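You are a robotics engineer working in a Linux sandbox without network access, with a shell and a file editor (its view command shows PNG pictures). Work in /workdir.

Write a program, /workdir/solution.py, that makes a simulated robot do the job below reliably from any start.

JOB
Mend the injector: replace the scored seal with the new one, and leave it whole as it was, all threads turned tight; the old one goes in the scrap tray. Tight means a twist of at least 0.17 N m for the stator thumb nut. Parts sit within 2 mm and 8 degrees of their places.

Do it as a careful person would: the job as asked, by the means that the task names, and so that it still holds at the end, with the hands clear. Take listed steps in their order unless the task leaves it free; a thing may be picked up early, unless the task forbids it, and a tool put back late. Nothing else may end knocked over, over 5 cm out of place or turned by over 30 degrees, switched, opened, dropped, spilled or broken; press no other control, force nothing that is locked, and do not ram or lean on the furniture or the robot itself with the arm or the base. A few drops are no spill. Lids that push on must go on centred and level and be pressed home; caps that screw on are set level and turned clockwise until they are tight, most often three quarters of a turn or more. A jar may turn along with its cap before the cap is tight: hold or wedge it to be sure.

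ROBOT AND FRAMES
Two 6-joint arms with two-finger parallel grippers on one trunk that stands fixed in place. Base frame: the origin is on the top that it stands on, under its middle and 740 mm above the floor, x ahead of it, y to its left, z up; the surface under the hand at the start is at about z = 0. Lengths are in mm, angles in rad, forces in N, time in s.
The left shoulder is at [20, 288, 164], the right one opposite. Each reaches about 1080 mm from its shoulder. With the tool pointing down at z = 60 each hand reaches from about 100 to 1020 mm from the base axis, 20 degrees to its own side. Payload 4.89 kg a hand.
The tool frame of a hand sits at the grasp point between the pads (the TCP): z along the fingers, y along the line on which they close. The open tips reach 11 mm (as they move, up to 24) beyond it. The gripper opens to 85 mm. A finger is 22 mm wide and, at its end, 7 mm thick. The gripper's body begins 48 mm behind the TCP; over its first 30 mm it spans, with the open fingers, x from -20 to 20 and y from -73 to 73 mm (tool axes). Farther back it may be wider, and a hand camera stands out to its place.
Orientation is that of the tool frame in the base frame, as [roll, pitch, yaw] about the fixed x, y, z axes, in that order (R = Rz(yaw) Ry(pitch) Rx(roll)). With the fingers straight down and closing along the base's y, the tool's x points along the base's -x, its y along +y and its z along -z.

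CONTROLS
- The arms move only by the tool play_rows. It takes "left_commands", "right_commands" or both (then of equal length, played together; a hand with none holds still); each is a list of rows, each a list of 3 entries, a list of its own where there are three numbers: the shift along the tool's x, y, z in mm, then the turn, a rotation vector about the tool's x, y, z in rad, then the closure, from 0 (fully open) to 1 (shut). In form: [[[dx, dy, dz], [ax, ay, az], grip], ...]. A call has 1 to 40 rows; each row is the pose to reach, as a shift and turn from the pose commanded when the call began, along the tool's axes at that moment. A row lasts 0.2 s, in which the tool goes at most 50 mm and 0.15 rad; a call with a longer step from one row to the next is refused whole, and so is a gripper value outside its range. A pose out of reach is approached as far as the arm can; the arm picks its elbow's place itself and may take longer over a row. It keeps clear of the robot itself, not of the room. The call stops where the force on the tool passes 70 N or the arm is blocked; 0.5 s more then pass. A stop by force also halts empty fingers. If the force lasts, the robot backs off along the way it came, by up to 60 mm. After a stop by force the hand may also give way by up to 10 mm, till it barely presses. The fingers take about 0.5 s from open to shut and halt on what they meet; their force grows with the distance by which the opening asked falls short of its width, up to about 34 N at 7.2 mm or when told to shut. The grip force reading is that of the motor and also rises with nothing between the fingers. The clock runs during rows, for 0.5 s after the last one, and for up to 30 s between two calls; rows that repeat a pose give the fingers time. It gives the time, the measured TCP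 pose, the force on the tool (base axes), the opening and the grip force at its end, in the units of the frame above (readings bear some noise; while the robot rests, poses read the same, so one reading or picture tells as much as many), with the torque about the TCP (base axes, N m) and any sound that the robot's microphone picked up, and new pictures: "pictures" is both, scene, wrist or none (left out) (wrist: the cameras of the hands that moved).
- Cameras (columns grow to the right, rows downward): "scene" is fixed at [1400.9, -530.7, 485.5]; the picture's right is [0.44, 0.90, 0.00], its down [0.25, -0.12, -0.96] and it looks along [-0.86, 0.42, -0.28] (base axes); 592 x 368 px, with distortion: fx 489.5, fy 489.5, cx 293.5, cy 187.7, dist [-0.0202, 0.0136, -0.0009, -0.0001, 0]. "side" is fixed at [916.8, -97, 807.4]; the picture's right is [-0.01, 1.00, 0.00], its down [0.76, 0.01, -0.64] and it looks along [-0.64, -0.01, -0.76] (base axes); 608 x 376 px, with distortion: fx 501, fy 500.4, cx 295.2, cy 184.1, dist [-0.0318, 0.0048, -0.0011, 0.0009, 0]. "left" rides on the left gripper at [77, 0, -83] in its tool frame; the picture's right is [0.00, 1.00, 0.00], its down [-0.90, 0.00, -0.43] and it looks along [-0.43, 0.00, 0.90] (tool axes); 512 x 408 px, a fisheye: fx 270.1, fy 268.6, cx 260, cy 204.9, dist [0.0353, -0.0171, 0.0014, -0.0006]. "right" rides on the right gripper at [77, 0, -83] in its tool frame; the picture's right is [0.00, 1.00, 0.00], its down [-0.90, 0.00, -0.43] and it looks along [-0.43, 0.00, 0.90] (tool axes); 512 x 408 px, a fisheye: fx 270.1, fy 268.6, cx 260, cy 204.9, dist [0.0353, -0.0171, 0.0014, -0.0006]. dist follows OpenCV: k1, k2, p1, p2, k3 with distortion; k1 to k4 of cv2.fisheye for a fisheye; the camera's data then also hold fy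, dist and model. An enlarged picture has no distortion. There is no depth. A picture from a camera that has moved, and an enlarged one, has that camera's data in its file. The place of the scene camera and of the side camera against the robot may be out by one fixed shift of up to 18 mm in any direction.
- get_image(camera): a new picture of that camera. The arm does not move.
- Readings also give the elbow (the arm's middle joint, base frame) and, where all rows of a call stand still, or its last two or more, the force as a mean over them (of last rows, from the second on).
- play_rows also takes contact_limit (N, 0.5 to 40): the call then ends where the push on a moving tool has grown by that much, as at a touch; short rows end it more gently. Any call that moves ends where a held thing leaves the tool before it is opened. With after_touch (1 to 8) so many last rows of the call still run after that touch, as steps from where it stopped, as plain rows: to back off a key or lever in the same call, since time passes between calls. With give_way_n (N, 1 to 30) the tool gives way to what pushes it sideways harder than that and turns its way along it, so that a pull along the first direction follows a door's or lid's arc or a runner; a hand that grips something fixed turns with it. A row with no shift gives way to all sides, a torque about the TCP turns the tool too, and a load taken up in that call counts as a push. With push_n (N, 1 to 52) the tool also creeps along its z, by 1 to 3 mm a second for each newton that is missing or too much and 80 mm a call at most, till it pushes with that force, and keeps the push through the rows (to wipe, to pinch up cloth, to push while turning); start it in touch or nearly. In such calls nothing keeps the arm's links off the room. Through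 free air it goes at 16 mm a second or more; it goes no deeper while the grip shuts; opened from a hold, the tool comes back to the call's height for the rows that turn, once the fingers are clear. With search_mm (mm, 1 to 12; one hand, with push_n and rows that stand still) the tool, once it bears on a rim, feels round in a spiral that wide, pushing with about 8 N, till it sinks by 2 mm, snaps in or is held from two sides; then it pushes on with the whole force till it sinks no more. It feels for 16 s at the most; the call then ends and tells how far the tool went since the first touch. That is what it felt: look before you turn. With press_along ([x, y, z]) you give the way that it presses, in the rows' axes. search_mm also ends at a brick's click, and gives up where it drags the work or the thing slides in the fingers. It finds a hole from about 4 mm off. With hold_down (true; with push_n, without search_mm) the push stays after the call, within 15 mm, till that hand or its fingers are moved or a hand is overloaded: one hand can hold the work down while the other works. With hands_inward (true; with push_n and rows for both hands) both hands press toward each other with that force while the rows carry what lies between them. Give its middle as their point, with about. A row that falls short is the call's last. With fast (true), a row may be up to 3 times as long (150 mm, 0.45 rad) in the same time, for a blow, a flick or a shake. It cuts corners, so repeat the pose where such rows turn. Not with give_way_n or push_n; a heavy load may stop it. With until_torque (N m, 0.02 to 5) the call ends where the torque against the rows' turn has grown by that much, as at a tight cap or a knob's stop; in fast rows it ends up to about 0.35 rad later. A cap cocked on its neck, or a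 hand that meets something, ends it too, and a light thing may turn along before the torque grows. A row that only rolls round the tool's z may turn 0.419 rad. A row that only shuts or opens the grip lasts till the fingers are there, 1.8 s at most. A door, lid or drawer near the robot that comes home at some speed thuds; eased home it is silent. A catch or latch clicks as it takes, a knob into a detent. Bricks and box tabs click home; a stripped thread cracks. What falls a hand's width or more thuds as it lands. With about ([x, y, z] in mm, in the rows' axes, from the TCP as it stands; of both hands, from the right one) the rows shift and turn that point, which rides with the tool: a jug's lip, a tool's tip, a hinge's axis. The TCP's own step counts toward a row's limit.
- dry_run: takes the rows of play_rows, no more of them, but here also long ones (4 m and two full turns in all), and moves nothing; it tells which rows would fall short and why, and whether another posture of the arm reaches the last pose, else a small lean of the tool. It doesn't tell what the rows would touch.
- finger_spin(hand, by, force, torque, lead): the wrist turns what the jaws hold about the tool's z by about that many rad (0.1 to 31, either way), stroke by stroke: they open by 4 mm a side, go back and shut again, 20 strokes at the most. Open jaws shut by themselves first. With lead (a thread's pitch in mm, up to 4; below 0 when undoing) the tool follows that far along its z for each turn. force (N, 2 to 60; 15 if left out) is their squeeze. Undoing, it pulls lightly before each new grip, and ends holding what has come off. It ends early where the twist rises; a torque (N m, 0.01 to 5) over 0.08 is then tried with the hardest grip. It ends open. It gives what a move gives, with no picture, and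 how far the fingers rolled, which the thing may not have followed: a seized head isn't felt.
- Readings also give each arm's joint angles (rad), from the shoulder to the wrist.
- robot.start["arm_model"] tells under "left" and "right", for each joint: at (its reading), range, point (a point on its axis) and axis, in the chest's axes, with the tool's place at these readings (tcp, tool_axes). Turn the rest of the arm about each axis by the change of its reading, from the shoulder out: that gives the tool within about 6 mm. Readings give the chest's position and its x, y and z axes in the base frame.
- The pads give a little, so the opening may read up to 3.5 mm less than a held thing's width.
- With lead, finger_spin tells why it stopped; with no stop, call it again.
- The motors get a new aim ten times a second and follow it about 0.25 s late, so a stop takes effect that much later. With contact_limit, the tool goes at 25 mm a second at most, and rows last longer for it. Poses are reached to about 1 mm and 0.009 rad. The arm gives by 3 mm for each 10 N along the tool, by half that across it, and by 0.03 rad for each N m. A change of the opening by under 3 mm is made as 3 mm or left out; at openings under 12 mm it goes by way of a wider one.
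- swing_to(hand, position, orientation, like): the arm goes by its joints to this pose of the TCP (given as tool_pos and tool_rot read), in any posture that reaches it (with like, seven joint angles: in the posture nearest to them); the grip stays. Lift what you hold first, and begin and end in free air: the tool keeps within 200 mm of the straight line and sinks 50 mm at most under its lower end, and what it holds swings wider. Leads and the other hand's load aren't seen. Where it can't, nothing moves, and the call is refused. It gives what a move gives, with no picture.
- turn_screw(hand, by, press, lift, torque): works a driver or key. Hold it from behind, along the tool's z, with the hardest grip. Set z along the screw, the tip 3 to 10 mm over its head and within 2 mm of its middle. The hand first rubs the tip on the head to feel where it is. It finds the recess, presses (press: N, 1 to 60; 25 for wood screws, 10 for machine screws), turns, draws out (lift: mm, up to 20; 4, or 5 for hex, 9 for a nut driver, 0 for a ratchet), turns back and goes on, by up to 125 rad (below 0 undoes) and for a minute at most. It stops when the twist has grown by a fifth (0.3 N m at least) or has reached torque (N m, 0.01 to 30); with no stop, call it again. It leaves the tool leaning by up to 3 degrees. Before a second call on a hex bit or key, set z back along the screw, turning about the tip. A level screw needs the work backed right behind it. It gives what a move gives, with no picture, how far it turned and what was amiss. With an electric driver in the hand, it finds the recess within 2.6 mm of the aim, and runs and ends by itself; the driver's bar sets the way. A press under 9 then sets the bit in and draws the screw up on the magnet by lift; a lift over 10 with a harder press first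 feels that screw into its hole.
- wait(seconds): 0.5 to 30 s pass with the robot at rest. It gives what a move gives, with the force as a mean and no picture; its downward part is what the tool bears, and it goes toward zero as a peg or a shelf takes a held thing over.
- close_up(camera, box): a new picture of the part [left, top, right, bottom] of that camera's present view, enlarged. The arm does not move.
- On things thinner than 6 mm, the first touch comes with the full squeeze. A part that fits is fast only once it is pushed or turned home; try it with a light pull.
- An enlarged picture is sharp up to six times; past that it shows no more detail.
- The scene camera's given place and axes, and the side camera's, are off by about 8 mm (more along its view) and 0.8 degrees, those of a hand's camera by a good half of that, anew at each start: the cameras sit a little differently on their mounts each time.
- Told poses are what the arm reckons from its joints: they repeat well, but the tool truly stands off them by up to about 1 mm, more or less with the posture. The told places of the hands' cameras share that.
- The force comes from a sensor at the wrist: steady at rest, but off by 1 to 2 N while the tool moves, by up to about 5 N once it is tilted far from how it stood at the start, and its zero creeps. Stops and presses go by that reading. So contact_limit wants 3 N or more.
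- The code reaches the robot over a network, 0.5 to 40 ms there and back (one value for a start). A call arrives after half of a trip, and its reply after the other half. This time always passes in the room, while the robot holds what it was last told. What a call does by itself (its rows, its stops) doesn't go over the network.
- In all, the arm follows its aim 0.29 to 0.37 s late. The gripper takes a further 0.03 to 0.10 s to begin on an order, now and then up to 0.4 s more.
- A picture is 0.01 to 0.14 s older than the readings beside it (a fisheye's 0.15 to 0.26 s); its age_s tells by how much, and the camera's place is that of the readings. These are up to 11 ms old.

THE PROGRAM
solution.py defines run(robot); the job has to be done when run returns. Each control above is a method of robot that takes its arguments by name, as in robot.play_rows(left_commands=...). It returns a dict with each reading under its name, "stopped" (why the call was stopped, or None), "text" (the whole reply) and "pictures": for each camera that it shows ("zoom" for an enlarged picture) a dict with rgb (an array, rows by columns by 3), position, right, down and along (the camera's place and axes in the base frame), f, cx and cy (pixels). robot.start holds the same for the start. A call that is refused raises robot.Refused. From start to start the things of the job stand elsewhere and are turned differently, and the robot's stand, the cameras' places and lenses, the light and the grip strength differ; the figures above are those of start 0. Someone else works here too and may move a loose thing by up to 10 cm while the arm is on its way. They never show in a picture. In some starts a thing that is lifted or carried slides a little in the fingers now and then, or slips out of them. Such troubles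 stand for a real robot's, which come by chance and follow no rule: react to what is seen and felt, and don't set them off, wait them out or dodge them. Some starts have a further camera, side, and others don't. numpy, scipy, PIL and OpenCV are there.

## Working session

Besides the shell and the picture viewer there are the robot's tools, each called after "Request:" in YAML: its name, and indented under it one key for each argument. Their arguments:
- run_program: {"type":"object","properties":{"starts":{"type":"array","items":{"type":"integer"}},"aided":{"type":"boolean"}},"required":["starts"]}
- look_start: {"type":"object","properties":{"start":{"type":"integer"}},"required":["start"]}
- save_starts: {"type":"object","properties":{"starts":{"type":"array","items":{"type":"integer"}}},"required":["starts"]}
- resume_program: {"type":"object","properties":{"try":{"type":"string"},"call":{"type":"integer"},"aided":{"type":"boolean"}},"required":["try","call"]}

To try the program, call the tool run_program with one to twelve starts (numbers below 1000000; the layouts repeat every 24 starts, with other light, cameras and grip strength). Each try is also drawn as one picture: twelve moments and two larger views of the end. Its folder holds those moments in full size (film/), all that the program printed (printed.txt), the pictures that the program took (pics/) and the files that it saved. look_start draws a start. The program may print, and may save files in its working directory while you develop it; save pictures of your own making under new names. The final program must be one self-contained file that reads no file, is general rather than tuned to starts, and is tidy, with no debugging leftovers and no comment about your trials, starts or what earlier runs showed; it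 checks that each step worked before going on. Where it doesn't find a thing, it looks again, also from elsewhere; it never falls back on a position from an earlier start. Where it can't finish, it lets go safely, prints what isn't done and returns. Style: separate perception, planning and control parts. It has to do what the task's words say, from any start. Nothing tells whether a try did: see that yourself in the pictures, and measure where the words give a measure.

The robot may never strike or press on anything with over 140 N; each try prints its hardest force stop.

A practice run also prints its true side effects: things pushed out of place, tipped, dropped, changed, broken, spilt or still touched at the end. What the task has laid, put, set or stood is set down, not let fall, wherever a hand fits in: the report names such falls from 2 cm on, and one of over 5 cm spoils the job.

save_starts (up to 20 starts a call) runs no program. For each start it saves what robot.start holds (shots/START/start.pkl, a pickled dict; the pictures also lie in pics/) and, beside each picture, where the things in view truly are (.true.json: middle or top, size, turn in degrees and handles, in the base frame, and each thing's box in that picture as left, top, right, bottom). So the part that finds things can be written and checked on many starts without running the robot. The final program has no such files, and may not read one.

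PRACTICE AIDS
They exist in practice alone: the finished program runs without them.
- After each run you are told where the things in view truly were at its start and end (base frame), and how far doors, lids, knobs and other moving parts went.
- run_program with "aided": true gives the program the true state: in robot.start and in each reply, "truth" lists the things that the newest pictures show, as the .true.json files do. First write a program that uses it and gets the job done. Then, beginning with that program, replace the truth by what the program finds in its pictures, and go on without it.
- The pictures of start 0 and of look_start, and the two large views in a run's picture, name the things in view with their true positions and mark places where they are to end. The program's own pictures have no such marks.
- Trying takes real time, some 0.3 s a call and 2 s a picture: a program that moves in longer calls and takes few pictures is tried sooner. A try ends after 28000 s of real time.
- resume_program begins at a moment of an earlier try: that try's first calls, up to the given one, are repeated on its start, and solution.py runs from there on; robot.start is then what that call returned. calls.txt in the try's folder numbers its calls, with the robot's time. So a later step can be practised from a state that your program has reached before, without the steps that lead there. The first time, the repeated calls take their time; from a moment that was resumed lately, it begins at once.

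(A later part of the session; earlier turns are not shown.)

```bash
cd /workdir && wc -l src/*.py && cat tools/build.sh
```

```text
  197 src/a_model.py
  242 src/b_perception.py
  286 src/c_measure.py
  410 src/d_planning.py
  185 src/e_control.py
  702 src/f_job.py
 2022 total
#!/bin/bash
# tools/build.sh [extra.py]: concatenates src into solution.py
cd /workdir; cat src/*.py $1 > solution.py; python3 -c "import ast;ast.parse(open('solution.py').read())"; wc -l solution.py
```

```bash
cd /workdir && cat src/f_job.py
```

```text
# ======================================================================================
# Skills
# ======================================================================================

TRIES = 8


class NoRoom(Mishap):
    """The hand can't get where it is wanted; nothing has moved."""


class Part:
    """A part and what is known of it. It is "fitted", "loose", "held" or "lost".

    seat is where its foot belongs, in the injector's frame; place is where it last was, and
    axis the way its top then pointed. A loose part stands upright on the table.
    """

    def __init__(self, name, kind, seat, state="fitted"):
        self.name, self.kind, self.seat, self.state = name, kind, np.array(seat), state
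        self.place, self.axis = None, UP

    def note(self, state, lie):
        self.state, self.place, self.axis = state, np.r_[lie.centre[:2], lie.angle], lie.axis


class Bench:
    """What is known of the work place, and the skills of looking, fetching and laying down."""

    def __init__(self, robot):
        self.hands = {side: Hand(robot, side) for side in SIDES}
        self.hand = self.hands["left"]
        self.injector = self.tray = self.leaflet = self.table = None
        self.nuts = [Part(f"{rank} nut", NUT, (*stud, NUT_FOOT))
                     for rank, stud in zip(("first", "second", "third"), STUDS)]
        self.stator = Part("stator", STATOR, (0, 0, BODY_TOP))
        self.old_seal = Part("old seal", OLD_SEAL, (0, 0, ROTOR_TOP))
        self.new_seal = Part("new seal", NEW_SEAL, (0, 0, ROTOR_TOP), "loose")
        self.parts = [*self.nuts, self.stator, self.old_seal, self.new_seal]
        self.held = self.grip = None
        self.blocked_grips = []

    def seat_of(self, part):
        return np.r_[placed(part.seat, self.injector)[:2], self.injector[2]]

    def standing(self):
        """The parts whose whereabouts are known, each with its place and the height of its foot."""
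        for part in self.parts:
            if part.state == "fitted" and self.injector is not None:
                yield part, self.seat_of(part), part.seat[2]
            elif part.state == "loose" and part.place is not None:
                yield part, part.place, 0.0

    # ---- Moving

    def solids(self):
        solids = bench_solids(self.injector, self.tray, self.leaflet)
        for part, place, foot in self.standing():
            name = "injector" if part.state == "fitted" else part.name
            solids += [post(name, place, radius, foot + top) for radius, top in part.kind.cylinders]
        return solids

    def space(self, opening=None):
        idle = self.hands[other_side(self.hand.side)]
        solids = self.solids() + arm_solids(idle.side, idle.aim)
        if self.held:
            return Space(self.hand.side, solids, self.held.kind.gape, self.grip.load)
        return Space(self.hand.side, solids, opening or self.hand.opening)

    def space_at_injector(self, opening=None):
        return self.space(opening).without("injector", "bracket")

    def travel(self, goals, opening=None):
        """Brings the hand over the first of some poses that it can get to, and gives that pose."""
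        failed = []
        for goal in goals:
            if count_alike(goal, failed):
                continue
            ways = paths(self.space(opening), self.hand.aim, raised(goal, CRUISE))
            for corners in itertools.islice(ways, 4):
                if self.hand.can_reach([*corners, goal]):
                    self.hand.move(*corners, opening=opening)
                    return goal
            failed.append(goal)
            if len(failed) == TRIES:
                break
        raise NoRoom("there is no free way for the hand")

    def withdraw(self):
        """Lifts the hand straight up, clear of the parts."""
        self.hand.move(raised(self.hand.aim, CRUISE))

    def make_room(self, room_for, workers=SIDES):
        """Chooses the arm for some work and parks the other."""
        poses = {side: hand.aim for side, hand in self.hands.items()}
        solids = bench_solids(self.injector, self.tray, self.leaflet)
        plan = share_work(poses, solids, room_for, workers)
        if plan is None:
            raise NoRoom("the other arm can't get out of the way")
        side, path = plan
        self.hand = self.hands[side]
        self.hands[other_side(side)].move(*path)

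    def make_way(self, kind, place):
        """Parks the idle arm anew if it stands too close to a part that has strayed."""
        side, idle = self.hand.side, self.hands[other_side(self.hand.side)]
        over = rolled(side, at_height(place, kind.hold), 9)
        if np.median(Space(side, arm_solids(idle.side, idle.aim), kind.gape).shaft(over)) < 10:
            loose = [(part.kind, part.place) for part in self.parts if part.state == "loose"]
            loose.append((kind, place))
            self.make_room(lambda space: job_room(space, self.injector, self.tray, loose), [side])

    # ---- Looking

    def robot_mask(self, picture):
        pole = np.linspace((0, 0, 115), (-162, 0, 850), 30)
        mask = picture.covered_by(pole, np.full(len(pole), 22.0))
        for side, hand in self.hands.items():
            centres, radii, _ = Posture(side, hand.aim).arm_balls()
            mask |= picture.covered_by(centres[0], radii)
        return mask

    def spot(self, pictures, look, least, period=0.0):
        """Where a template fits, best first, leaving out what is only drawn on the leaflet."""
        sheet = Space(self.hand.side, leaflet_solids(self.leaflet, 0.0)[:1]
                      if self.leaflet is not None else [])
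        hits = []
        for picture in pictures:
            for fit, place in find_all(picture, look, period):
                sight = np.linspace(picture.position, at_height(place, look[0][1][0, 2]), 200)
                if fit >= least and np.min(sheet.distance(sight)) > 3:
                    hits.append((fit, place))
        return [place for _, place in sorted(hits, key=lambda hit: -hit[0])]

    def search(self, near, look, least, period=0.0):
        """Yields the places where a template fits, from one wide view after another."""
        for centre in (near[:2], *ring(near, 170, 4), WORK_CENTRE):
            for turn in (0.0, -2.1, 2.1):
                yaw = middle_yaw(self.hand.side, centre) + turn
                try:
                    self.travel(viewing_poses(self.space(), [*centre, 0.0], yaw, 340.0, (0, 60)))
                except NoRoom:
                    continue
                places = self.spot([self.hand.wide_view()], look, least, period)
                for place in sorted(places, key=lambda p: np.linalg.norm(p[:2] - near[:2]))[:4]:
                    place[2] = near[2] + (wrap(place[2] - near[2], period) if period else 0.0)
                    yield place

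    def look_at(self, name, place, top, radius, yaw=None, **view):
        target = at_height(place, top)
        yaw = self.hand.aim[3] if yaw is None else yaw
        pose = self.travel(viewing_poses(self.space(), target, yaw, name=name, **view))
        if pose[2] < CRUISE:
            self.hand.move(pose)
        return self.hand.close_view(target, radius)

    def sight_injector(self, yaw=None):
        """Measures anew where the injector stands."""
        known = self.injector
        for guess in itertools.chain([known], self.search(known, JIG_LOOK, 0.55, TURN / 2)):
            self.injector, fit = guess, 0.0
            if self.stator.state == "fitted":
                picture = self.look_at("injector", guess, STATOR_TOP, 45, yaw)
                fix, fit = measure(picture, PORT_MARKS, guess, STATOR_TOP, 12)
            if fit < 0.7:
                picture = self.look_at("injector", guess, JIG_TOP, 100, yaw)
                fix, fit = measure(picture, BODY_MARKS, guess, 0.0, 12, tolerance=0.5)
            if fit > 0.45:
                self.injector = fix[:3]
                return
        self.injector = known
        raise Mishap("the injector isn't to be seen")

    def sight_tray(self):
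        """Finds anew where the tray stands, and gives a picture of it."""
        for guess in itertools.chain([self.tray], self.search(self.tray, TRAY_LOOK, 0.7, TURN / 2)):
            self.travel(viewing_poses(self.space(), at_height(guess, TRAY_TOP), self.hand.aim[3],
                                      name="tray"))
            picture = self.hand.wide_view()
            places = self.spot([picture], TRAY_LOOK, 0.8, TURN / 2)
            if places:
                self.tray = places[0]
                return picture
        raise Mishap("the scrap tray isn't to be seen")

    def sight(self, part):
        """Measures anew where a loose part stands."""
        kind = part.kind
        picture = self.look_at(part.name, part.place, kind.height, kind.radius + 24)
        fix, fit = measure(picture, kind.marks, part.place, kind.height, 22)
        if fit < 0.7:
            part.state = "lost"
            raise Mishap(f"the {part.name} isn't where it was")
        part.place = fix[:3]

    def views_around(self, near):
        """Yields close views of a spot from three sides."""
        high = np.linalg.norm(near[:2] - self.injector[:2]) < BODY_RADIUS + 10
        middle = middle_yaw(self.hand.side, near)
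        for turn in np.copysign(2.1, self.hand.aim[3] - middle) * np.array([1, 0, -1]):
            yield self.look_at("injector" if high else "", near, 60.0 if high else 15.0, 75,
                               middle + turn, height=200.0, setbacks=(-25.0, 0.0, 35.0))

    def examine(self, part, near):
        """Looks round a spot for a part that may lie anyhow: its lie, or None."""
        if part is self.stator:
            return stator_lie(self.views_around(near), near)
        nuts = [at_height(place, foot + NUT.centre - 4)
                for other, place, foot in self.standing() if other.kind is NUT]
        return small_part_lie(self.views_around(near), near, part.kind, nuts, part.axis)

    def locate(self, part):
        """Finds the lie of a lost part, wherever it is."""
        tried = [nut.place for nut in self.nuts if nut.state == "loose"]
        for guess in itertools.chain([part.place], self.search(part.place, part.kind.look, 0.4)):
            if any(np.linalg.norm(guess[:2] - place[:2]) < 15 for place in tried):
                continue
            tried.append(guess)
            with contextlib.suppress(NoRoom):
                self.make_way(part.kind, guess)
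                lie = self.examine(part, guess)
                if lie:
                    return lie
        raise Mishap(f"the {part.name} isn't to be seen")

    # ---- Handling

    def close_on(self, part, poses, width):
        """Comes down on a part with open fingers, gently, and grips it where it has that width."""
        hand = self.hand
        poses = sorted(poses, key=lambda pose: count_alike(pose, self.blocked_grips))
        pose = self.travel(poses, width + 10)
        over_injector = np.linalg.norm(pose[:2] - self.injector[:2]) < 2 * BODY_RADIUS
        top = max(NUT_TOP if over_injector else STATOR_HEIGHT, pose[2] - 12)
        hand.settle(raised(pose, top + 28))
        if hand.feel(pose[2], 8.0, 4.0) and hand.pose[2] > pose[2] + 2.5:
            self.blocked_grips.append(pose)
            part.state = "lost"
            raise Mishap(f"the hand has met something on its way to the {part.name}")
        hand.jaws(width - 10)
        if abs(hand.width - width) > 2.5:
            hand.jaws(width + 10)
            part.state = "lost"
            raise Mishap(f"the {part.name} isn't between the fingers")

    def take(self, part):
        """Notes that the hand has a part in the usual grip."""
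        pose, kind = self.hand.pose, part.kind
        shift = np.copysign(kind.shift, (part.place[:2] - pose[:2]) @ bearing(pose[3]))
        centre = pose[:3] + tool_axes(pose) @ [shift, 0.0, kind.hold - kind.centre]
        if part.state == "loose":
            centre[2] = kind.centre
        self.held, part.state = part, "held"
        self.grip = Grip(kind, pose, Lie(centre, part.place[2], UP))

    def lift(self, height, force):
        """Draws the held part up, with no more than a force, and lifts it clear."""
        if self.hand.feel(height, force):
            raise Mishap(f"the {self.held.name} sticks")
        self.withdraw()

    def check_grip(self):
        """Measures how the held part sits in the fingers; tells whether that could be seen."""
        if not self.hand.holds:
            raise Mishap(f"the {self.held.name} has left the fingers")
        if not self.grip.level:
            return False
        pose, kind = self.hand.pose, self.held.kind
        centre, angle, _ = self.grip.lie(pose)
        top, guess = centre + kind.rests[2] * UP, np.r_[centre[:2], angle]
        picture = self.hand.close_view(top, 24)
        marks = PORT_MARKS if kind is STATOR else kind.marks
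        fix, fit = measure(picture, marks, guess, top[2], 12, free=True)
        if fit < 0.7:
            return False
        if np.hypot(*fix[4:]) < 0.06 and abs(fix[3] - top[2]) < 1.5:
            fix, _ = measure(picture, marks, guess, top[2], 12)
        self.grip = Grip(kind, pose, lie_of(kind, fix))
        return True

    def release(self, state):
        part, self.held = self.held, None
        part.note(state, self.grip.lie(self.hand.pose))
        self.hand.jaws(max(part.kind.gape, self.hand.width + 8))

    def pick(self, part, later_room=np.inf):
        """Picks up a loose part. later_room is the clearance that each grip will have in use.

        A part that stands too cramped for that is moved to a free spot for the next try.
        """
        kind = part.kind
        self.sight(part)
        poses = grip_poses(self.hand.side, kind, part.place, 0.0)
        rooms = np.minimum(self.space(kind.gape).without(part.name).shaft(poses) - 3, later_room)
        try:
            self.close_on(part, ranked(poses, rooms, self.hand.aim[3]), kind.width)
        except NoRoom:
            part.state = "lost"
            self.seize(part, Lie(at_height(part.place, kind.centre), part.place[2], UP))
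            self.set_aside()
            raise
        self.take(part)
        self.withdraw()

    def lower(self, spots, foot, space):
        """Sets the held part down on one of some spots, by touch, and lets go."""
        hand, part, lean = self.hand, self.held, None
        while lean != self.grip.lean:   # a part that has tipped in the fingers needs a new plan
            pose = self.travel(self.table.landings(space, self.grip, spots, foot, hand.aim[3]))
            spot, lean = self.grip.lie(pose).centre, self.grip.lean
            seen = self.check_grip()
        pose = self.grip.pose(spot, foot, pose[3])
        hand.move(raised(pose, pose[2] + 30))
        hand.feel(pose[2] - 5, 4.0)
        if hand.pose[2] > pose[2] + (5 if seen else 15):
            self.table.strike_out(spot)
            raise Mishap(f"the {part.name} has met something on its way down")
< truncated lines 318-370 >
...     """Leaves the hand empty and clear of the parts."""
        hand = self.hand
        hand.strain(hand.pose[2])
        if self.held and (not hand.holds or hand.feel(max(CRUISE, hand.aim[2]), 15.0, 4.0)):
            self.release("lost")
        if self.held:
            return self.set_aside()
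        if hand.holds:
            hand.jaws(min(hand.width + 10, FULL_OPENING))
        hand.feel(max(CRUISE, hand.aim[2]), 15.0, 5.0)

    def recover(self):
        """After a mishap: brings the hand and all parts into a known state."""
        self.let_go()
        for part in self.parts:
            if part.state == "lost" and part is not self.old_seal:
                self.retrieve(part)


# ======================================================================================
# The job
# ======================================================================================

THREAD_TURNS = 5.5      # a nut is neither free nor tight before this many turns
SNUG_TORQUE, TIGHT_TORQUE, ENOUGH_TORQUE = 0.1, 0.38, 0.25
PUSH, PUSH_STEP = TURN / 12, 0.02   # a slow turn with the hardest grip, and its rows
NUDGES = [(0.0, 0.0), *ring((0, 0), 1.3, 3), *ring((0, 0), 1.3, 3, np.pi), *ring((0, 0), 2.6, 10)]


class Job(Bench):
    """The steps of the repair. Each can be taken up again after a mishap."""

    def steps(self):
        yield "find the parts", self.survey, ()
        yield "measure the injector", self.calibrate_camera, ()
        for nut in self.nuts:
            yield f"take off the {nut.name}", self.remove_nut, (nut,)
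        yield "take off the stator", self.remove_stator, ()
        yield "put the old seal in the scrap tray", self.scrap_old_seal, ()
        yield "fit the new seal", self.fit_new_seal, ()
        yield "put the stator back", self.fit_stator, ()
        for nut in self.nuts:
            yield f"screw the {nut.name} tight", self.fit_nut, (nut,)

    def attempt(self, step, arguments):
        for tries_left in reversed(range(TRIES)):
            try:
                if tries_left < TRIES - 1:
                    self.recover()
                return step(*arguments)
            except Mishap as mishap:
                if not tries_left:
                    raise
                print(f"Trying again: {mishap}.")

    def survey(self):
        """Finds the things from above, and chooses the arm that can reach them all."""
        views = []
        for veer in (0.0, 0.9, -0.9):
            for side, hand in self.hands.items():
                hand.move(*survey_path(side, hand.aim, veer))
            for hand in self.hands.values():
                picture = hand.wide_view()
                views.append((picture, self.robot_mask(picture)))
            pictures = [picture for picture, _ in views]
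            injectors = self.spot(pictures, INJECTOR_LOOK, 1.1, TURN)
            trays = self.spot(pictures, TRAY_LOOK, 0.7, TURN / 2)
            if injectors and trays:
                break
        else:
            raise Mishap("the injector or the scrap tray isn't to be seen")
        self.injector, self.tray = injectors[0], trays[0]
        self.leaflet = find_leaflet(views, self.injector)
        self.table = Table(pictures)
        seals = self.spot(pictures, NEW_SEAL.look, 0.8)
        self.new_seal.place = seals[0] if seals else self.uncover_seal()
        loose = [(NEW_SEAL, self.new_seal.place)]
        self.make_room(lambda space: job_room(space, self.injector, self.tray, loose))

    def uncover_seal(self):
        """Looks for the new seal from all round with each arm in turn."""
        for side in SIDES:
            over = rolled(side, [*self.injector[:2], 340.0])
            self.make_room(lambda space: space.clearance(over), [side])
            for place in self.search(self.injector, NEW_SEAL.look, 0.75):
                return place
        raise Mishap("the new seal isn't to be seen")

    def calibrate_camera(self):
        """Finds how the camera sits on the working hand, from views of the injector all round."""
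        hand, known = self.hand, self.injector
        hand.jaws(NEW_SEAL.gape)
        middle = middle_yaw(hand.side, known)
        yaws = middle + np.linspace(1, -1, 4) * np.copysign(2.4, hand.aim[3] - middle)
        for guess in itertools.chain([known], self.search(known, INJECTOR_LOOK, 1.1, TURN)):
            picture = self.look_at("injector", guess, NUT_TOP, 90, yaws[0], height=260.0)
            fix, fit = measure(picture, INJECTOR_MARKS, guess, 0.0, 40, free=True, tolerance=0.3)
            if fit > 0.6:
                break
        else:
            raise Mishap("the injector isn't to be seen")
        self.injector, sightings = fix[:3], []
        for yaw, height, setback in zip(yaws, (165, 210, 165, 200), (0, 50, 40, -25)):
            picture = self.look_at("injector", self.injector, NUT_TOP, 60, yaw,
                                   height=height, setbacks=(setback, 0.0))
            fix, fit = measure(picture, INJECTOR_MARKS, self.injector, 0.0, 24, free=True)
            if fit < 0.6:
                raise Mishap("the injector isn't clearly seen")
            sightings.append((picture, fix))
        mount, place, error = calibrate(sightings, INJECTOR_MARKS, 0.0)
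        if error > 0.5:
            raise Mishap("the views of the injector don't agree")
        hand.mount, self.injector = mount, place

    # ---- Taking apart

    def strokes_at(self, nut):
        """The range of yaw in which the hand can turn a nut."""
        point = at_height(self.seat_of(nut), NUT_FOOT + NUT.hold)
        yaws = stroke_range(self.space_at_injector(NUT.gape), point)
        if yaws is None:
            raise Mishap(f"there is no room to turn the {nut.name}")
        return yaws

    def remove_nut(self, nut):
        if nut.state != "fitted":
            return
        self.sight_injector()
        hand, nut.place = self.hand, self.seat_of(nut)
        low, high = self.strokes_at(nut)
        yaw = np.clip(hand.aim[3], low, high - PUSH)
        pose = np.r_[nut.place[:2], NUT_FOOT + NUT.hold, yaw, 0.0]
        self.close_on(nut, [pose], NUT.width)
        hand.wind(("roll", yaw + PUSH), step=PUSH_STEP)
        turns, stroke = 0.0, (high - low) / TURN
        while turns < 2 * THREAD_TURNS:
            rise = min(PITCH * stroke, pose[2] + PITCH * (THREAD_TURNS + 1) - hand.aim[2])
            hand.wind(("jaws", NUT.gape), ("roll", low), ("jaws", NUT.width - 4.4),
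                      ("rise", rise), ("roll", high))
            turns += stroke
            if turns > THREAD_TURNS:
                height = hand.aim[2]
                hand.jaws(NUT.width - 10)
                if not hand.feel(height + 12, 6.0):
                    break
                hand.strain(height)
        else:
            raise Mishap(f"the {nut.name} doesn't come off")
        self.take(nut)
        self.withdraw()
        self.set_aside()

    def pull_off(self, part, force):
        """Takes up a part that sits on the injector's axis."""
        self.sight_injector()
        part.place, kind = self.injector, part.kind
        poses = grip_poses(self.hand.side, kind, part.place, part.seat[2])
        rooms = self.space_at_injector(kind.gape).shaft(poses)
        self.close_on(part, ranked(poses, rooms, self.hand.aim[3]), kind.width)
        self.take(part)
        self.lift(STUD_TOP + kind.hold + 6, force)

    def remove_stator(self):
        if self.stator.state == "fitted":
            self.pull_off(self.stator, 18.0)
            self.set_aside()

    def scrap_old_seal(self):
        seal = self.old_seal
        if seal.state == "fitted":
            self.pull_off(seal, 40.0)
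        elif not seal_in_tray(self.sight_tray(), self.tray):
            seal.state = "lost"
            self.seize(seal, self.locate(seal), 40.0)
        else:
            return
        self.sight_tray()
        self.lower(tray_spots(self.tray), TRAY_FLOOR, self.space().without("tray"))
        if not seal_in_tray(self.sight_tray(), self.tray):
            raise Mishap("the old seal isn't in the scrap tray")

    # ---- Putting together

    def seat_yaw(self, period):
        """The yaw at which the held part can go on the injector's axis."""
        poses = self.grip.poses(self.hand.side, self.injector, self.held.seat[2], period)
        poses = ranked(poses, self.space_at_injector().shaft(poses), self.hand.aim[3])
        if not poses:
            raise Mishap(f"there is no room to fit the {self.held.name}")
        return poses[0][3]

    def mate(self, yaw, entry, depth, force):
        """Lowers the held part over pins whose tips are at the height entry, feeling for the way.

        It is on once it has gone past the tips by the depth.
        """
        hand, part, taken = self.hand, self.held, self.grip
        place = self.seat_of(part)
        hand.move(self.travel([self.grip.pose(place, NUT_TOP + 4, yaw)]))
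        for nudge in NUDGES:
            if not (self.check_grip() and self.grip.level
                    and np.abs(self.grip.offset - taken.offset).max() < 2.5):
                raise Mishap(f"the {part.name} has slid in the fingers")
            pose = self.grip.pose(place[:2] + nudge, entry, yaw + taken.twist - self.grip.twist)
            hand.settle(raised(pose, hand.aim[2]))
            if not hand.feel(pose[2] - entry + part.seat[2] - 6, force):
                raise Mishap(f"the {part.name} has missed its seat")
            if hand.pose[2] < pose[2] - depth:
                return
            if hand.feel(max(hand.pose[2], pose[2]) + 5, 12.0):
                break
        raise Mishap(f"the {part.name} doesn't go on")

    def is_home(self, part):
        """Whether a part is down on its seat; a raised one looks larger and farther off."""
        place, top = self.seat_of(part), part.seat[2] + part.kind.height
        picture = self.look_at("injector", place, top, 24, height=155.0, setbacks=(0.0, 30.0))
        marks = PORT_MARKS if part is self.stator else part.kind.marks
        fix, fit = measure(picture, marks, place, top, 8, free=part.kind is not NUT)
        seen, due = np.linalg.norm([fix[:2], place[:2]] - picture.position[:2], axis=1)
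        return fit > 0.6 and fix[3] < top + 1.8 and seen < due + 1.8

    def fit_new_seal(self):
        seal = self.new_seal
        if seal.state != "fitted":
            self.pick(seal)
            self.sight_injector(self.seat_yaw(THIRD))
            self.mate(self.seat_yaw(THIRD), PIN_TOP, 0.6, 5.0)
            self.hand.press(10.0)
            self.release("fitted")
            self.withdraw()
        self.press_seal()
        if not self.is_home(seal):
            self.pull_off(seal, 40.0)
            raise Mishap("the new seal isn't home")

    def press_seal(self):
        """Pushes the new seal down on its pins with the tips of the shut fingers."""
        hand = self.hand
        poses = grip_poses(hand.side, NEW_SEAL, self.injector, ROTOR_TOP)
        poses[:, :3] = at_height(self.injector, ROTOR_TOP + SEAL_HEIGHT + SHUT_REACH)
        pose = self.travel(ranked(poses, self.space_at_injector().shaft(poses), hand.aim[3]))
        hand.jaws(0.0)
        hand.settle(raised(pose, STUD_TOP + 28))
        hand.feel(pose[2] - 4, 5.0)
        hand.press(42.0)
        self.withdraw()
        hand.jaws(NEW_SEAL.gape)

    def fit_stator(self):
        stator = self.stator
        if stator.state != "fitted":
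            seats = grip_poses(self.hand.side, STATOR, self.injector, BODY_TOP)
            self.pick(stator, self.space_at_injector(STATOR.gape).shaft(seats))
            self.sight_injector(self.seat_yaw(TURN))
            self.mate(self.seat_yaw(TURN), STUD_TOP, STUD_TOP - BODY_TOP - 10, 10.0)
            self.release("fitted")
            self.withdraw()
        if not self.is_home(stator):
            self.pull_off(stator, 18.0)
            raise Mishap("the stator isn't home")

    def fit_nut(self, nut):
        hand, thread_start = self.hand, NUT_FOOT + PITCH * (THREAD_TURNS + 0.5)
        if nut.state == "loose":
            self.pick(nut)
        self.sight_injector()
        low, high = self.strokes_at(nut)
        yaw = np.clip(hand.aim[3], low, high)
        if self.held:
            self.mate(yaw, STUD_TOP, 4.0, 9.0)
            self.release("fitted")
            free_turns = THREAD_TURNS
        else:
            nut.place, free_turns = self.seat_of(nut), 0.0
            self.close_on(nut, [np.r_[nut.place[:2], thread_start + NUT.hold, yaw, 0.0]], NUT.width)
        turns, stroke = 0.0, (high - low) / TURN
        while turns < 2 * THREAD_TURNS:
            rise = max(-PITCH * stroke, NUT_FOOT + NUT.hold - 0.5 - hand.aim[2])
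            hand.wind(("jaws", NUT.gape), ("roll", high), ("jaws", NUT.width - 4.4), ("rise", rise))
            turns += stroke
            step = ROLL_STEP if turns < free_turns + 0.1 else 0.16
            if hand.wind(("roll", low), step=step, torque=SNUG_TORQUE) and self.tighten(low, high):
                hand.jaws(NUT.gape)
                self.withdraw()
                if self.is_home(nut):
                    return
                break
        self.let_go()
        self.remove_nut(nut)
        raise Mishap(f"the {nut.name} doesn't go down tight")

    def tighten(self, low, high):
        """Turns a snug nut with the hardest grip till it has twice withstood the torque.

        Each push begins with open jaws, so that the torque is counted from zero, and asks for
        a little less than the last, in case the fingers slip.
        """
        hand, withstood = self.hand, 0
        for torque in np.linspace(TIGHT_TORQUE, ENOUGH_TORQUE, 8):
            yaw = hand.aim[3] if hand.aim[3] > low + PUSH else min(hand.aim[3] + TURN / 4, high)
            hand.wind(("jaws", NUT.gape), ("roll", yaw))
            stopped = hand.wind(("jaws", NUT.width - 10), ("roll", yaw - PUSH),
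                                step=PUSH_STEP, torque=torque)
            withstood = withstood + 1 if stopped and yaw - hand.aim[3] < 0.12 else 0
            if withstood == 2:
                return True
        return False

    def stand_clear(self):
        """Leaves the hand empty and well above the work."""
        self.let_go()
        for height in (300.0, 260.0, 220.0):
            pose = raised(self.hand.aim, height)
            if self.space().shaft(self.hand.aim, height) > 0 and self.hand.can_reach([pose]):
                return self.hand.move(pose)


def run(robot):
    job = Job(robot)
    steps = list(job.steps())
    try:
        while steps:
            _, step, arguments = steps[0]
            job.attempt(step, arguments)
            steps.pop(0)
        print("The injector is mended, and the old seal is in the scrap tray.")
    except (Mishap, robot.Refused) as trouble:
        print(f"Giving up: {trouble}. Not done: {'; '.join(name for name, *_ in steps)}.")
    try:
        job.stand_clear()
    except (Mishap, robot.Refused) as trouble:
        print(f"The hand isn't clear: {trouble}.")
```

```bash
cd /workdir && sed -n 300,385p src/f_job.py; cat src/e_control.py
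```

```text
            self.set_aside()
            raise
        self.take(part)
        self.withdraw()

    def lower(self, spots, foot, space):
        """Sets the held part down on one of some spots, by touch, and lets go."""
        hand, part, lean = self.hand, self.held, None
        while lean != self.grip.lean:   # a part that has tipped in the fingers needs a new plan
            pose = self.travel(self.table.landings(space, self.grip, spots, foot, hand.aim[3]))
            spot, lean = self.grip.lie(pose).centre, self.grip.lean
            seen = self.check_grip()
        pose = self.grip.pose(spot, foot, pose[3])
        hand.move(raised(pose, pose[2] + 30))
        hand.feel(pose[2] - 5, 4.0)
        if hand.pose[2] > pose[2] + (5 if seen else 15):
            self.table.strike_out(spot)
            raise Mishap(f"the {part.name} has met something on its way down")
        self.release("loose")
        self.withdraw()

    def set_aside(self):
        """Sets the held part down on a free spot of the table, righting it if there is room."""
        space = self.space()
        spots = self.table.free_spots(space, self.held.kind, self.injector)
        try:
            self.lower(spots, 0.0, space)
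        except NoRoom:
            if abs(self.grip.lean) < EASY_LEAN:
                raise
            self.grip.plan(0.0, 1)
            self.lower(spots, 0.0, space)

    def seize(self, part, lie, force=20.0):
        """Picks up a part that lies anyhow, if it can be so that it can be set down upright."""
        kind, hand = part.kind, self.hand
        for width, by_ends in ((kind.width, False), (kind.height, True)):
            poses, merits = odd_grips(hand.side, kind, lie, by_ends)
            rooms = self.space(width + 10).shaft(poses) if len(poses) else merits
            poses = ranked(poses, np.minimum(5 * rooms, 15 + rooms / 3), hand.aim[3], merits)
            if poses:
                break
        self.close_on(part, poses, width)
        self.held, self.grip, part.state = part, Grip(kind, hand.pose, lie), "held"
        self.lift(hand.aim[2] + 40, force)

    def state_of(self, part, lie):
        """Whether a part that lies so is fitted, loose and ready to be picked up, or still lost."""
        kind, foot = part.kind, lie.centre[2] - part.kind.centre
        if lie.axis[2] < np.cos(0.12):
            return "lost"
        if (np.linalg.norm(lie.centre[:2] - self.seat_of(part)[:2]) < 2.5
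                and abs(foot - part.seat[2]) < (10 if kind is NUT else 3.2)):
            return "fitted"
        return "loose" if foot < 3 else "lost"

    def retrieve(self, part):
        """Finds a lost part and, unless it is on its seat, gets it to stand ready on the table."""
        self.sight_injector()
        for _ in range(TRIES):
            lie = self.locate(part)
            part.note(self.state_of(part, lie), lie)
            if part.state != "lost":
                return
            self.seize(part, lie)
            self.set_aside()
            part.state = "lost"
        raise Mishap(f"the {part.name} can't be stood up")

    def let_go(self):
        """Leaves the hand empty and clear of the parts."""
        hand = self.hand
        hand.strain(hand.pose[2])
        if self.held and (not hand.holds or hand.feel(max(CRUISE, hand.aim[2]), 15.0, 4.0)):
            self.release("lost")
        if self.held:
            return self.set_aside()
        if hand.holds:
            hand.jaws(min(hand.width + 10, FULL_OPENING))
        hand.feel(max(CRUISE, hand.aim[2]), 15.0, 5.0)

    def recover(self):
        """After a mishap: brings the hand and all parts into a known state."""
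        self.let_go()
        for part in self.parts:
            if part.state == "lost" and part is not self.old_seal:
# ======================================================================================
# Control
# ======================================================================================

MAX_ROWS, ROLL_STEP = 40, 0.415
SIDE_GIVE = 0.12    # mm for each newton


class Mishap(Exception):
    """A step didn't go as meant; it may be tried again."""


class Hand:
    """One arm with its gripper and its camera."""

    def __init__(self, robot, side):
        self.robot, self.side, self.reply = robot, side, robot.start
        self.opening = FULL_OPENING
        self.mount, self.table = np.zeros(6), None
        self.lens = robot.start["pictures"][side]
        self.lens_tool = self.pose[:3], self.axes
        self.aim, self.aim_axes = self.pose, self.axes

    def _told(self, name):
        return np.array(self.reply[f"{self.side}_{name}"], float)

    @property
    def axes(self):
        return Rotation.from_euler("xyz", self._told("tool_rot")).as_matrix()

    @property
    def pose(self):
        axes = self.axes
        pose = np.r_[self._told("tool_pos"), np.arctan2(axes[0, 1], -axes[1, 1]),
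                     np.arctan2(-axes[2, 0], -axes[2, 2])]
        roll = -SIDES[self.side] * self._told("joint angles")[-1]
        pose[3] += TURN * np.round((roll - Posture(self.side, pose).roll[0]) / TURN)
        return pose

    @property
    def width(self):
        return float(self._told("grip_width"))

    @property
    def holds(self):
        """Whether the fingers are squeezing something."""
        return self.width > self.opening + 2.5

    def _commands(self, rows):
        return {f"{self.side}_commands": [
            [[float(v) for v in shift], [float(v) for v in turn], float(1 - opening / FULL_OPENING)]
            for shift, turn, opening in rows]}

    def _rows(self, poses):
        """A row for each pose, with turns that run on past half a turn."""
        rows, turn, to_tool = [], np.zeros(3), self.aim_axes.T
        for pose in poses:
            short = Rotation.from_matrix(to_tool @ tool_axes(pose)).as_rotvec()
            long = short * (1 - TURN / max(np.linalg.norm(short), 1e-9))
            turn = short if np.linalg.norm(short - turn) <= np.linalg.norm(long - turn) else long
            rows.append((to_tool @ (pose[:3] - self.aim[:3]), turn, self.opening))
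        return rows

    def _play(self, rows, **options):
        """Plays rows of (shift, turn, opening); gives the reason if the call was stopped."""
        self.reply = self.robot.play_rows(**self._commands(rows), **options)
        return self.reply["stopped"]

    def _follow(self, poses, **options):
        """Goes through poses, a row for each; gives the reason if it was stopped."""
        while len(poses):
            near = [abs(pose[3] - self.aim[3]) < 2.0 for pose in poses[:MAX_ROWS]]
            count = (near + [False]).index(False)
            batch, poses = poses[:count], poses[count:]
            stopped = self._play(self._rows(batch), **options)
            self.aim, self.aim_axes = np.array(batch[-1]), tool_axes(batch[-1])
            if stopped and "on the row's line" in stopped:
                self.aim[2] = self.pose[2]
            elif stopped:
                self.aim, self.aim_axes = self.pose, self.axes
            if stopped:
                return stopped
        return None

    def move(self, *corners, opening=None):
        """Goes through free air along straight lines, and comes to rest."""
        self.opening = self.opening if opening is None else opening
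        poses = densify([self.aim, *corners], 36.0, 0.12)
        eased = [(self.aim + poses[0]) / 2, *poses, poses[-1]]
        stopped = self._follow(eased)
        error = self.pose - corners[-1]
        if stopped or np.linalg.norm(error[:3]) > 6 or np.linalg.norm(error[3:]) > 0.06:
            self.aim, self.aim_axes = self.pose, self.axes
            raise Mishap(f"the {self.side} hand didn't get there: {stopped or 'it fell short'}")

    def settle(self, pose):
        """Goes to a nearby pose as exactly as the arm can."""
        self.move(pose)
        for _ in range(2):
            error = (self.pose - pose)[:2]
            if np.linalg.norm(error) < 0.5:
                break
            self.aim[:2] += 0.7 * error
            self.move(pose)

    def feel(self, height, force, step=2.0):
        """Goes straight up or down to a height; tells whether a push of that force stopped it."""
        goal = np.r_[self.aim[:2], height, self.aim[3:]]
        stopped = self._follow(densify([self.aim, goal], step), contact_limit=force)
        if stopped and "on the row's line" not in stopped:
            raise Mishap(stopped)
        return bool(stopped)

    def strain(self, height, aside=(0.0, 0.0)):
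        """Aims up or down at a height, against whatever resists."""
        goal = np.r_[self.aim[:2] + aside, height, self.aim[3:]]
        stopped = self._follow([*densify([self.aim, goal], 1.5), goal, goal])
        if stopped:
            raise Mishap(stopped)

    def press(self, force):
        """Pushes down with a force, giving way to the sides, and eases off again."""
        for _ in range(10):
            push = self._told("ft_force")
            if push[2] > force:
                break
            self.strain(self.aim[2] - 3, SIDE_GIVE * push[:2] * (np.linalg.norm(push[:2]) > 3))
        self.strain(self.pose[2])

    def jaws(self, opening):
        self.opening = opening
        self._play([(np.zeros(3), np.zeros(3), opening)])

    def wind(self, *stages, step=ROLL_STEP, torque=None):
        """Works about the fingers' axis in one call; tells whether the torque stopped it.

        Each stage is ("jaws", opening), ("roll", yaw) or ("rise", distance).
        """
        rows, yaw, rise = [], self.aim[3], 0.0
        for action, value in stages:
            yaws = [yaw]
            if action == "jaws":
                self.opening = value
            elif action == "rise":
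                rise += value
            else:
                yaws = [*np.linspace(yaw, value, int(abs(value - yaw) / step) + 2)[1:], value]
                yaw = value
            rows += [((0, 0, -rise), (0, 0, self.aim[3] - y), self.opening) for y in yaws]
        stopped = self._play(rows, **({"until_torque": torque} if torque else {}))
        if stopped:
            self.aim, self.aim_axes = self.pose, self.axes
            if "torque grew" not in stopped:
                raise Mishap(stopped)
        else:
            self.aim_axes = self.aim_axes @ turned(self.aim[3] - yaw)
            self.aim = np.r_[self.aim[:2], self.aim[2] + rise, yaw, self.aim[4]]
        return bool(stopped)

    def can_reach(self, corners):
        """Whether the robot itself finds a path within its reach."""
        poses = densify([self.aim, *corners], 60.0, 0.4)
        poses = poses[np.linspace(0, len(poses) - 1, min(len(poses), MAX_ROWS)).astype(int)]
        return "fall short" not in self.robot.dry_run(**self._commands(self._rows(poses)))["text"]

    def wide_view(self):
        shot = self.robot.get_image(camera=self.side)["pictures"][self.side]
        picture = Picture(shot, self.mount, self.table)
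        self.table = picture.table
        return picture

    def close_view(self, target, radius):
        """An enlarged picture of what lies within a radius of a point."""
        then_tcp, then_axes = self.lens_tool
        points = np.asarray(target) + circle(radius, 0.0)
        points = (points - self.pose[:3]) @ self.axes @ then_axes.T + then_tcp
        pixels = Picture(self.lens, self.mount, self.table).project(points)
        size = np.array(self.lens["rgb"].shape[1::-1])
        half = np.clip(np.ptp(pixels, axis=0).max() / 2, 43, size.min() / 2)
        centre = np.clip((pixels.min(axis=0) + pixels.max(axis=0)) / 2, half, size - half)
        box = [int(v) for v in (*(centre - half), *(centre + half))]
        shot = self.robot.close_up(camera=self.side, box=box)["pictures"]["zoom"]
        return Picture(shot, self.mount, self.table)
```

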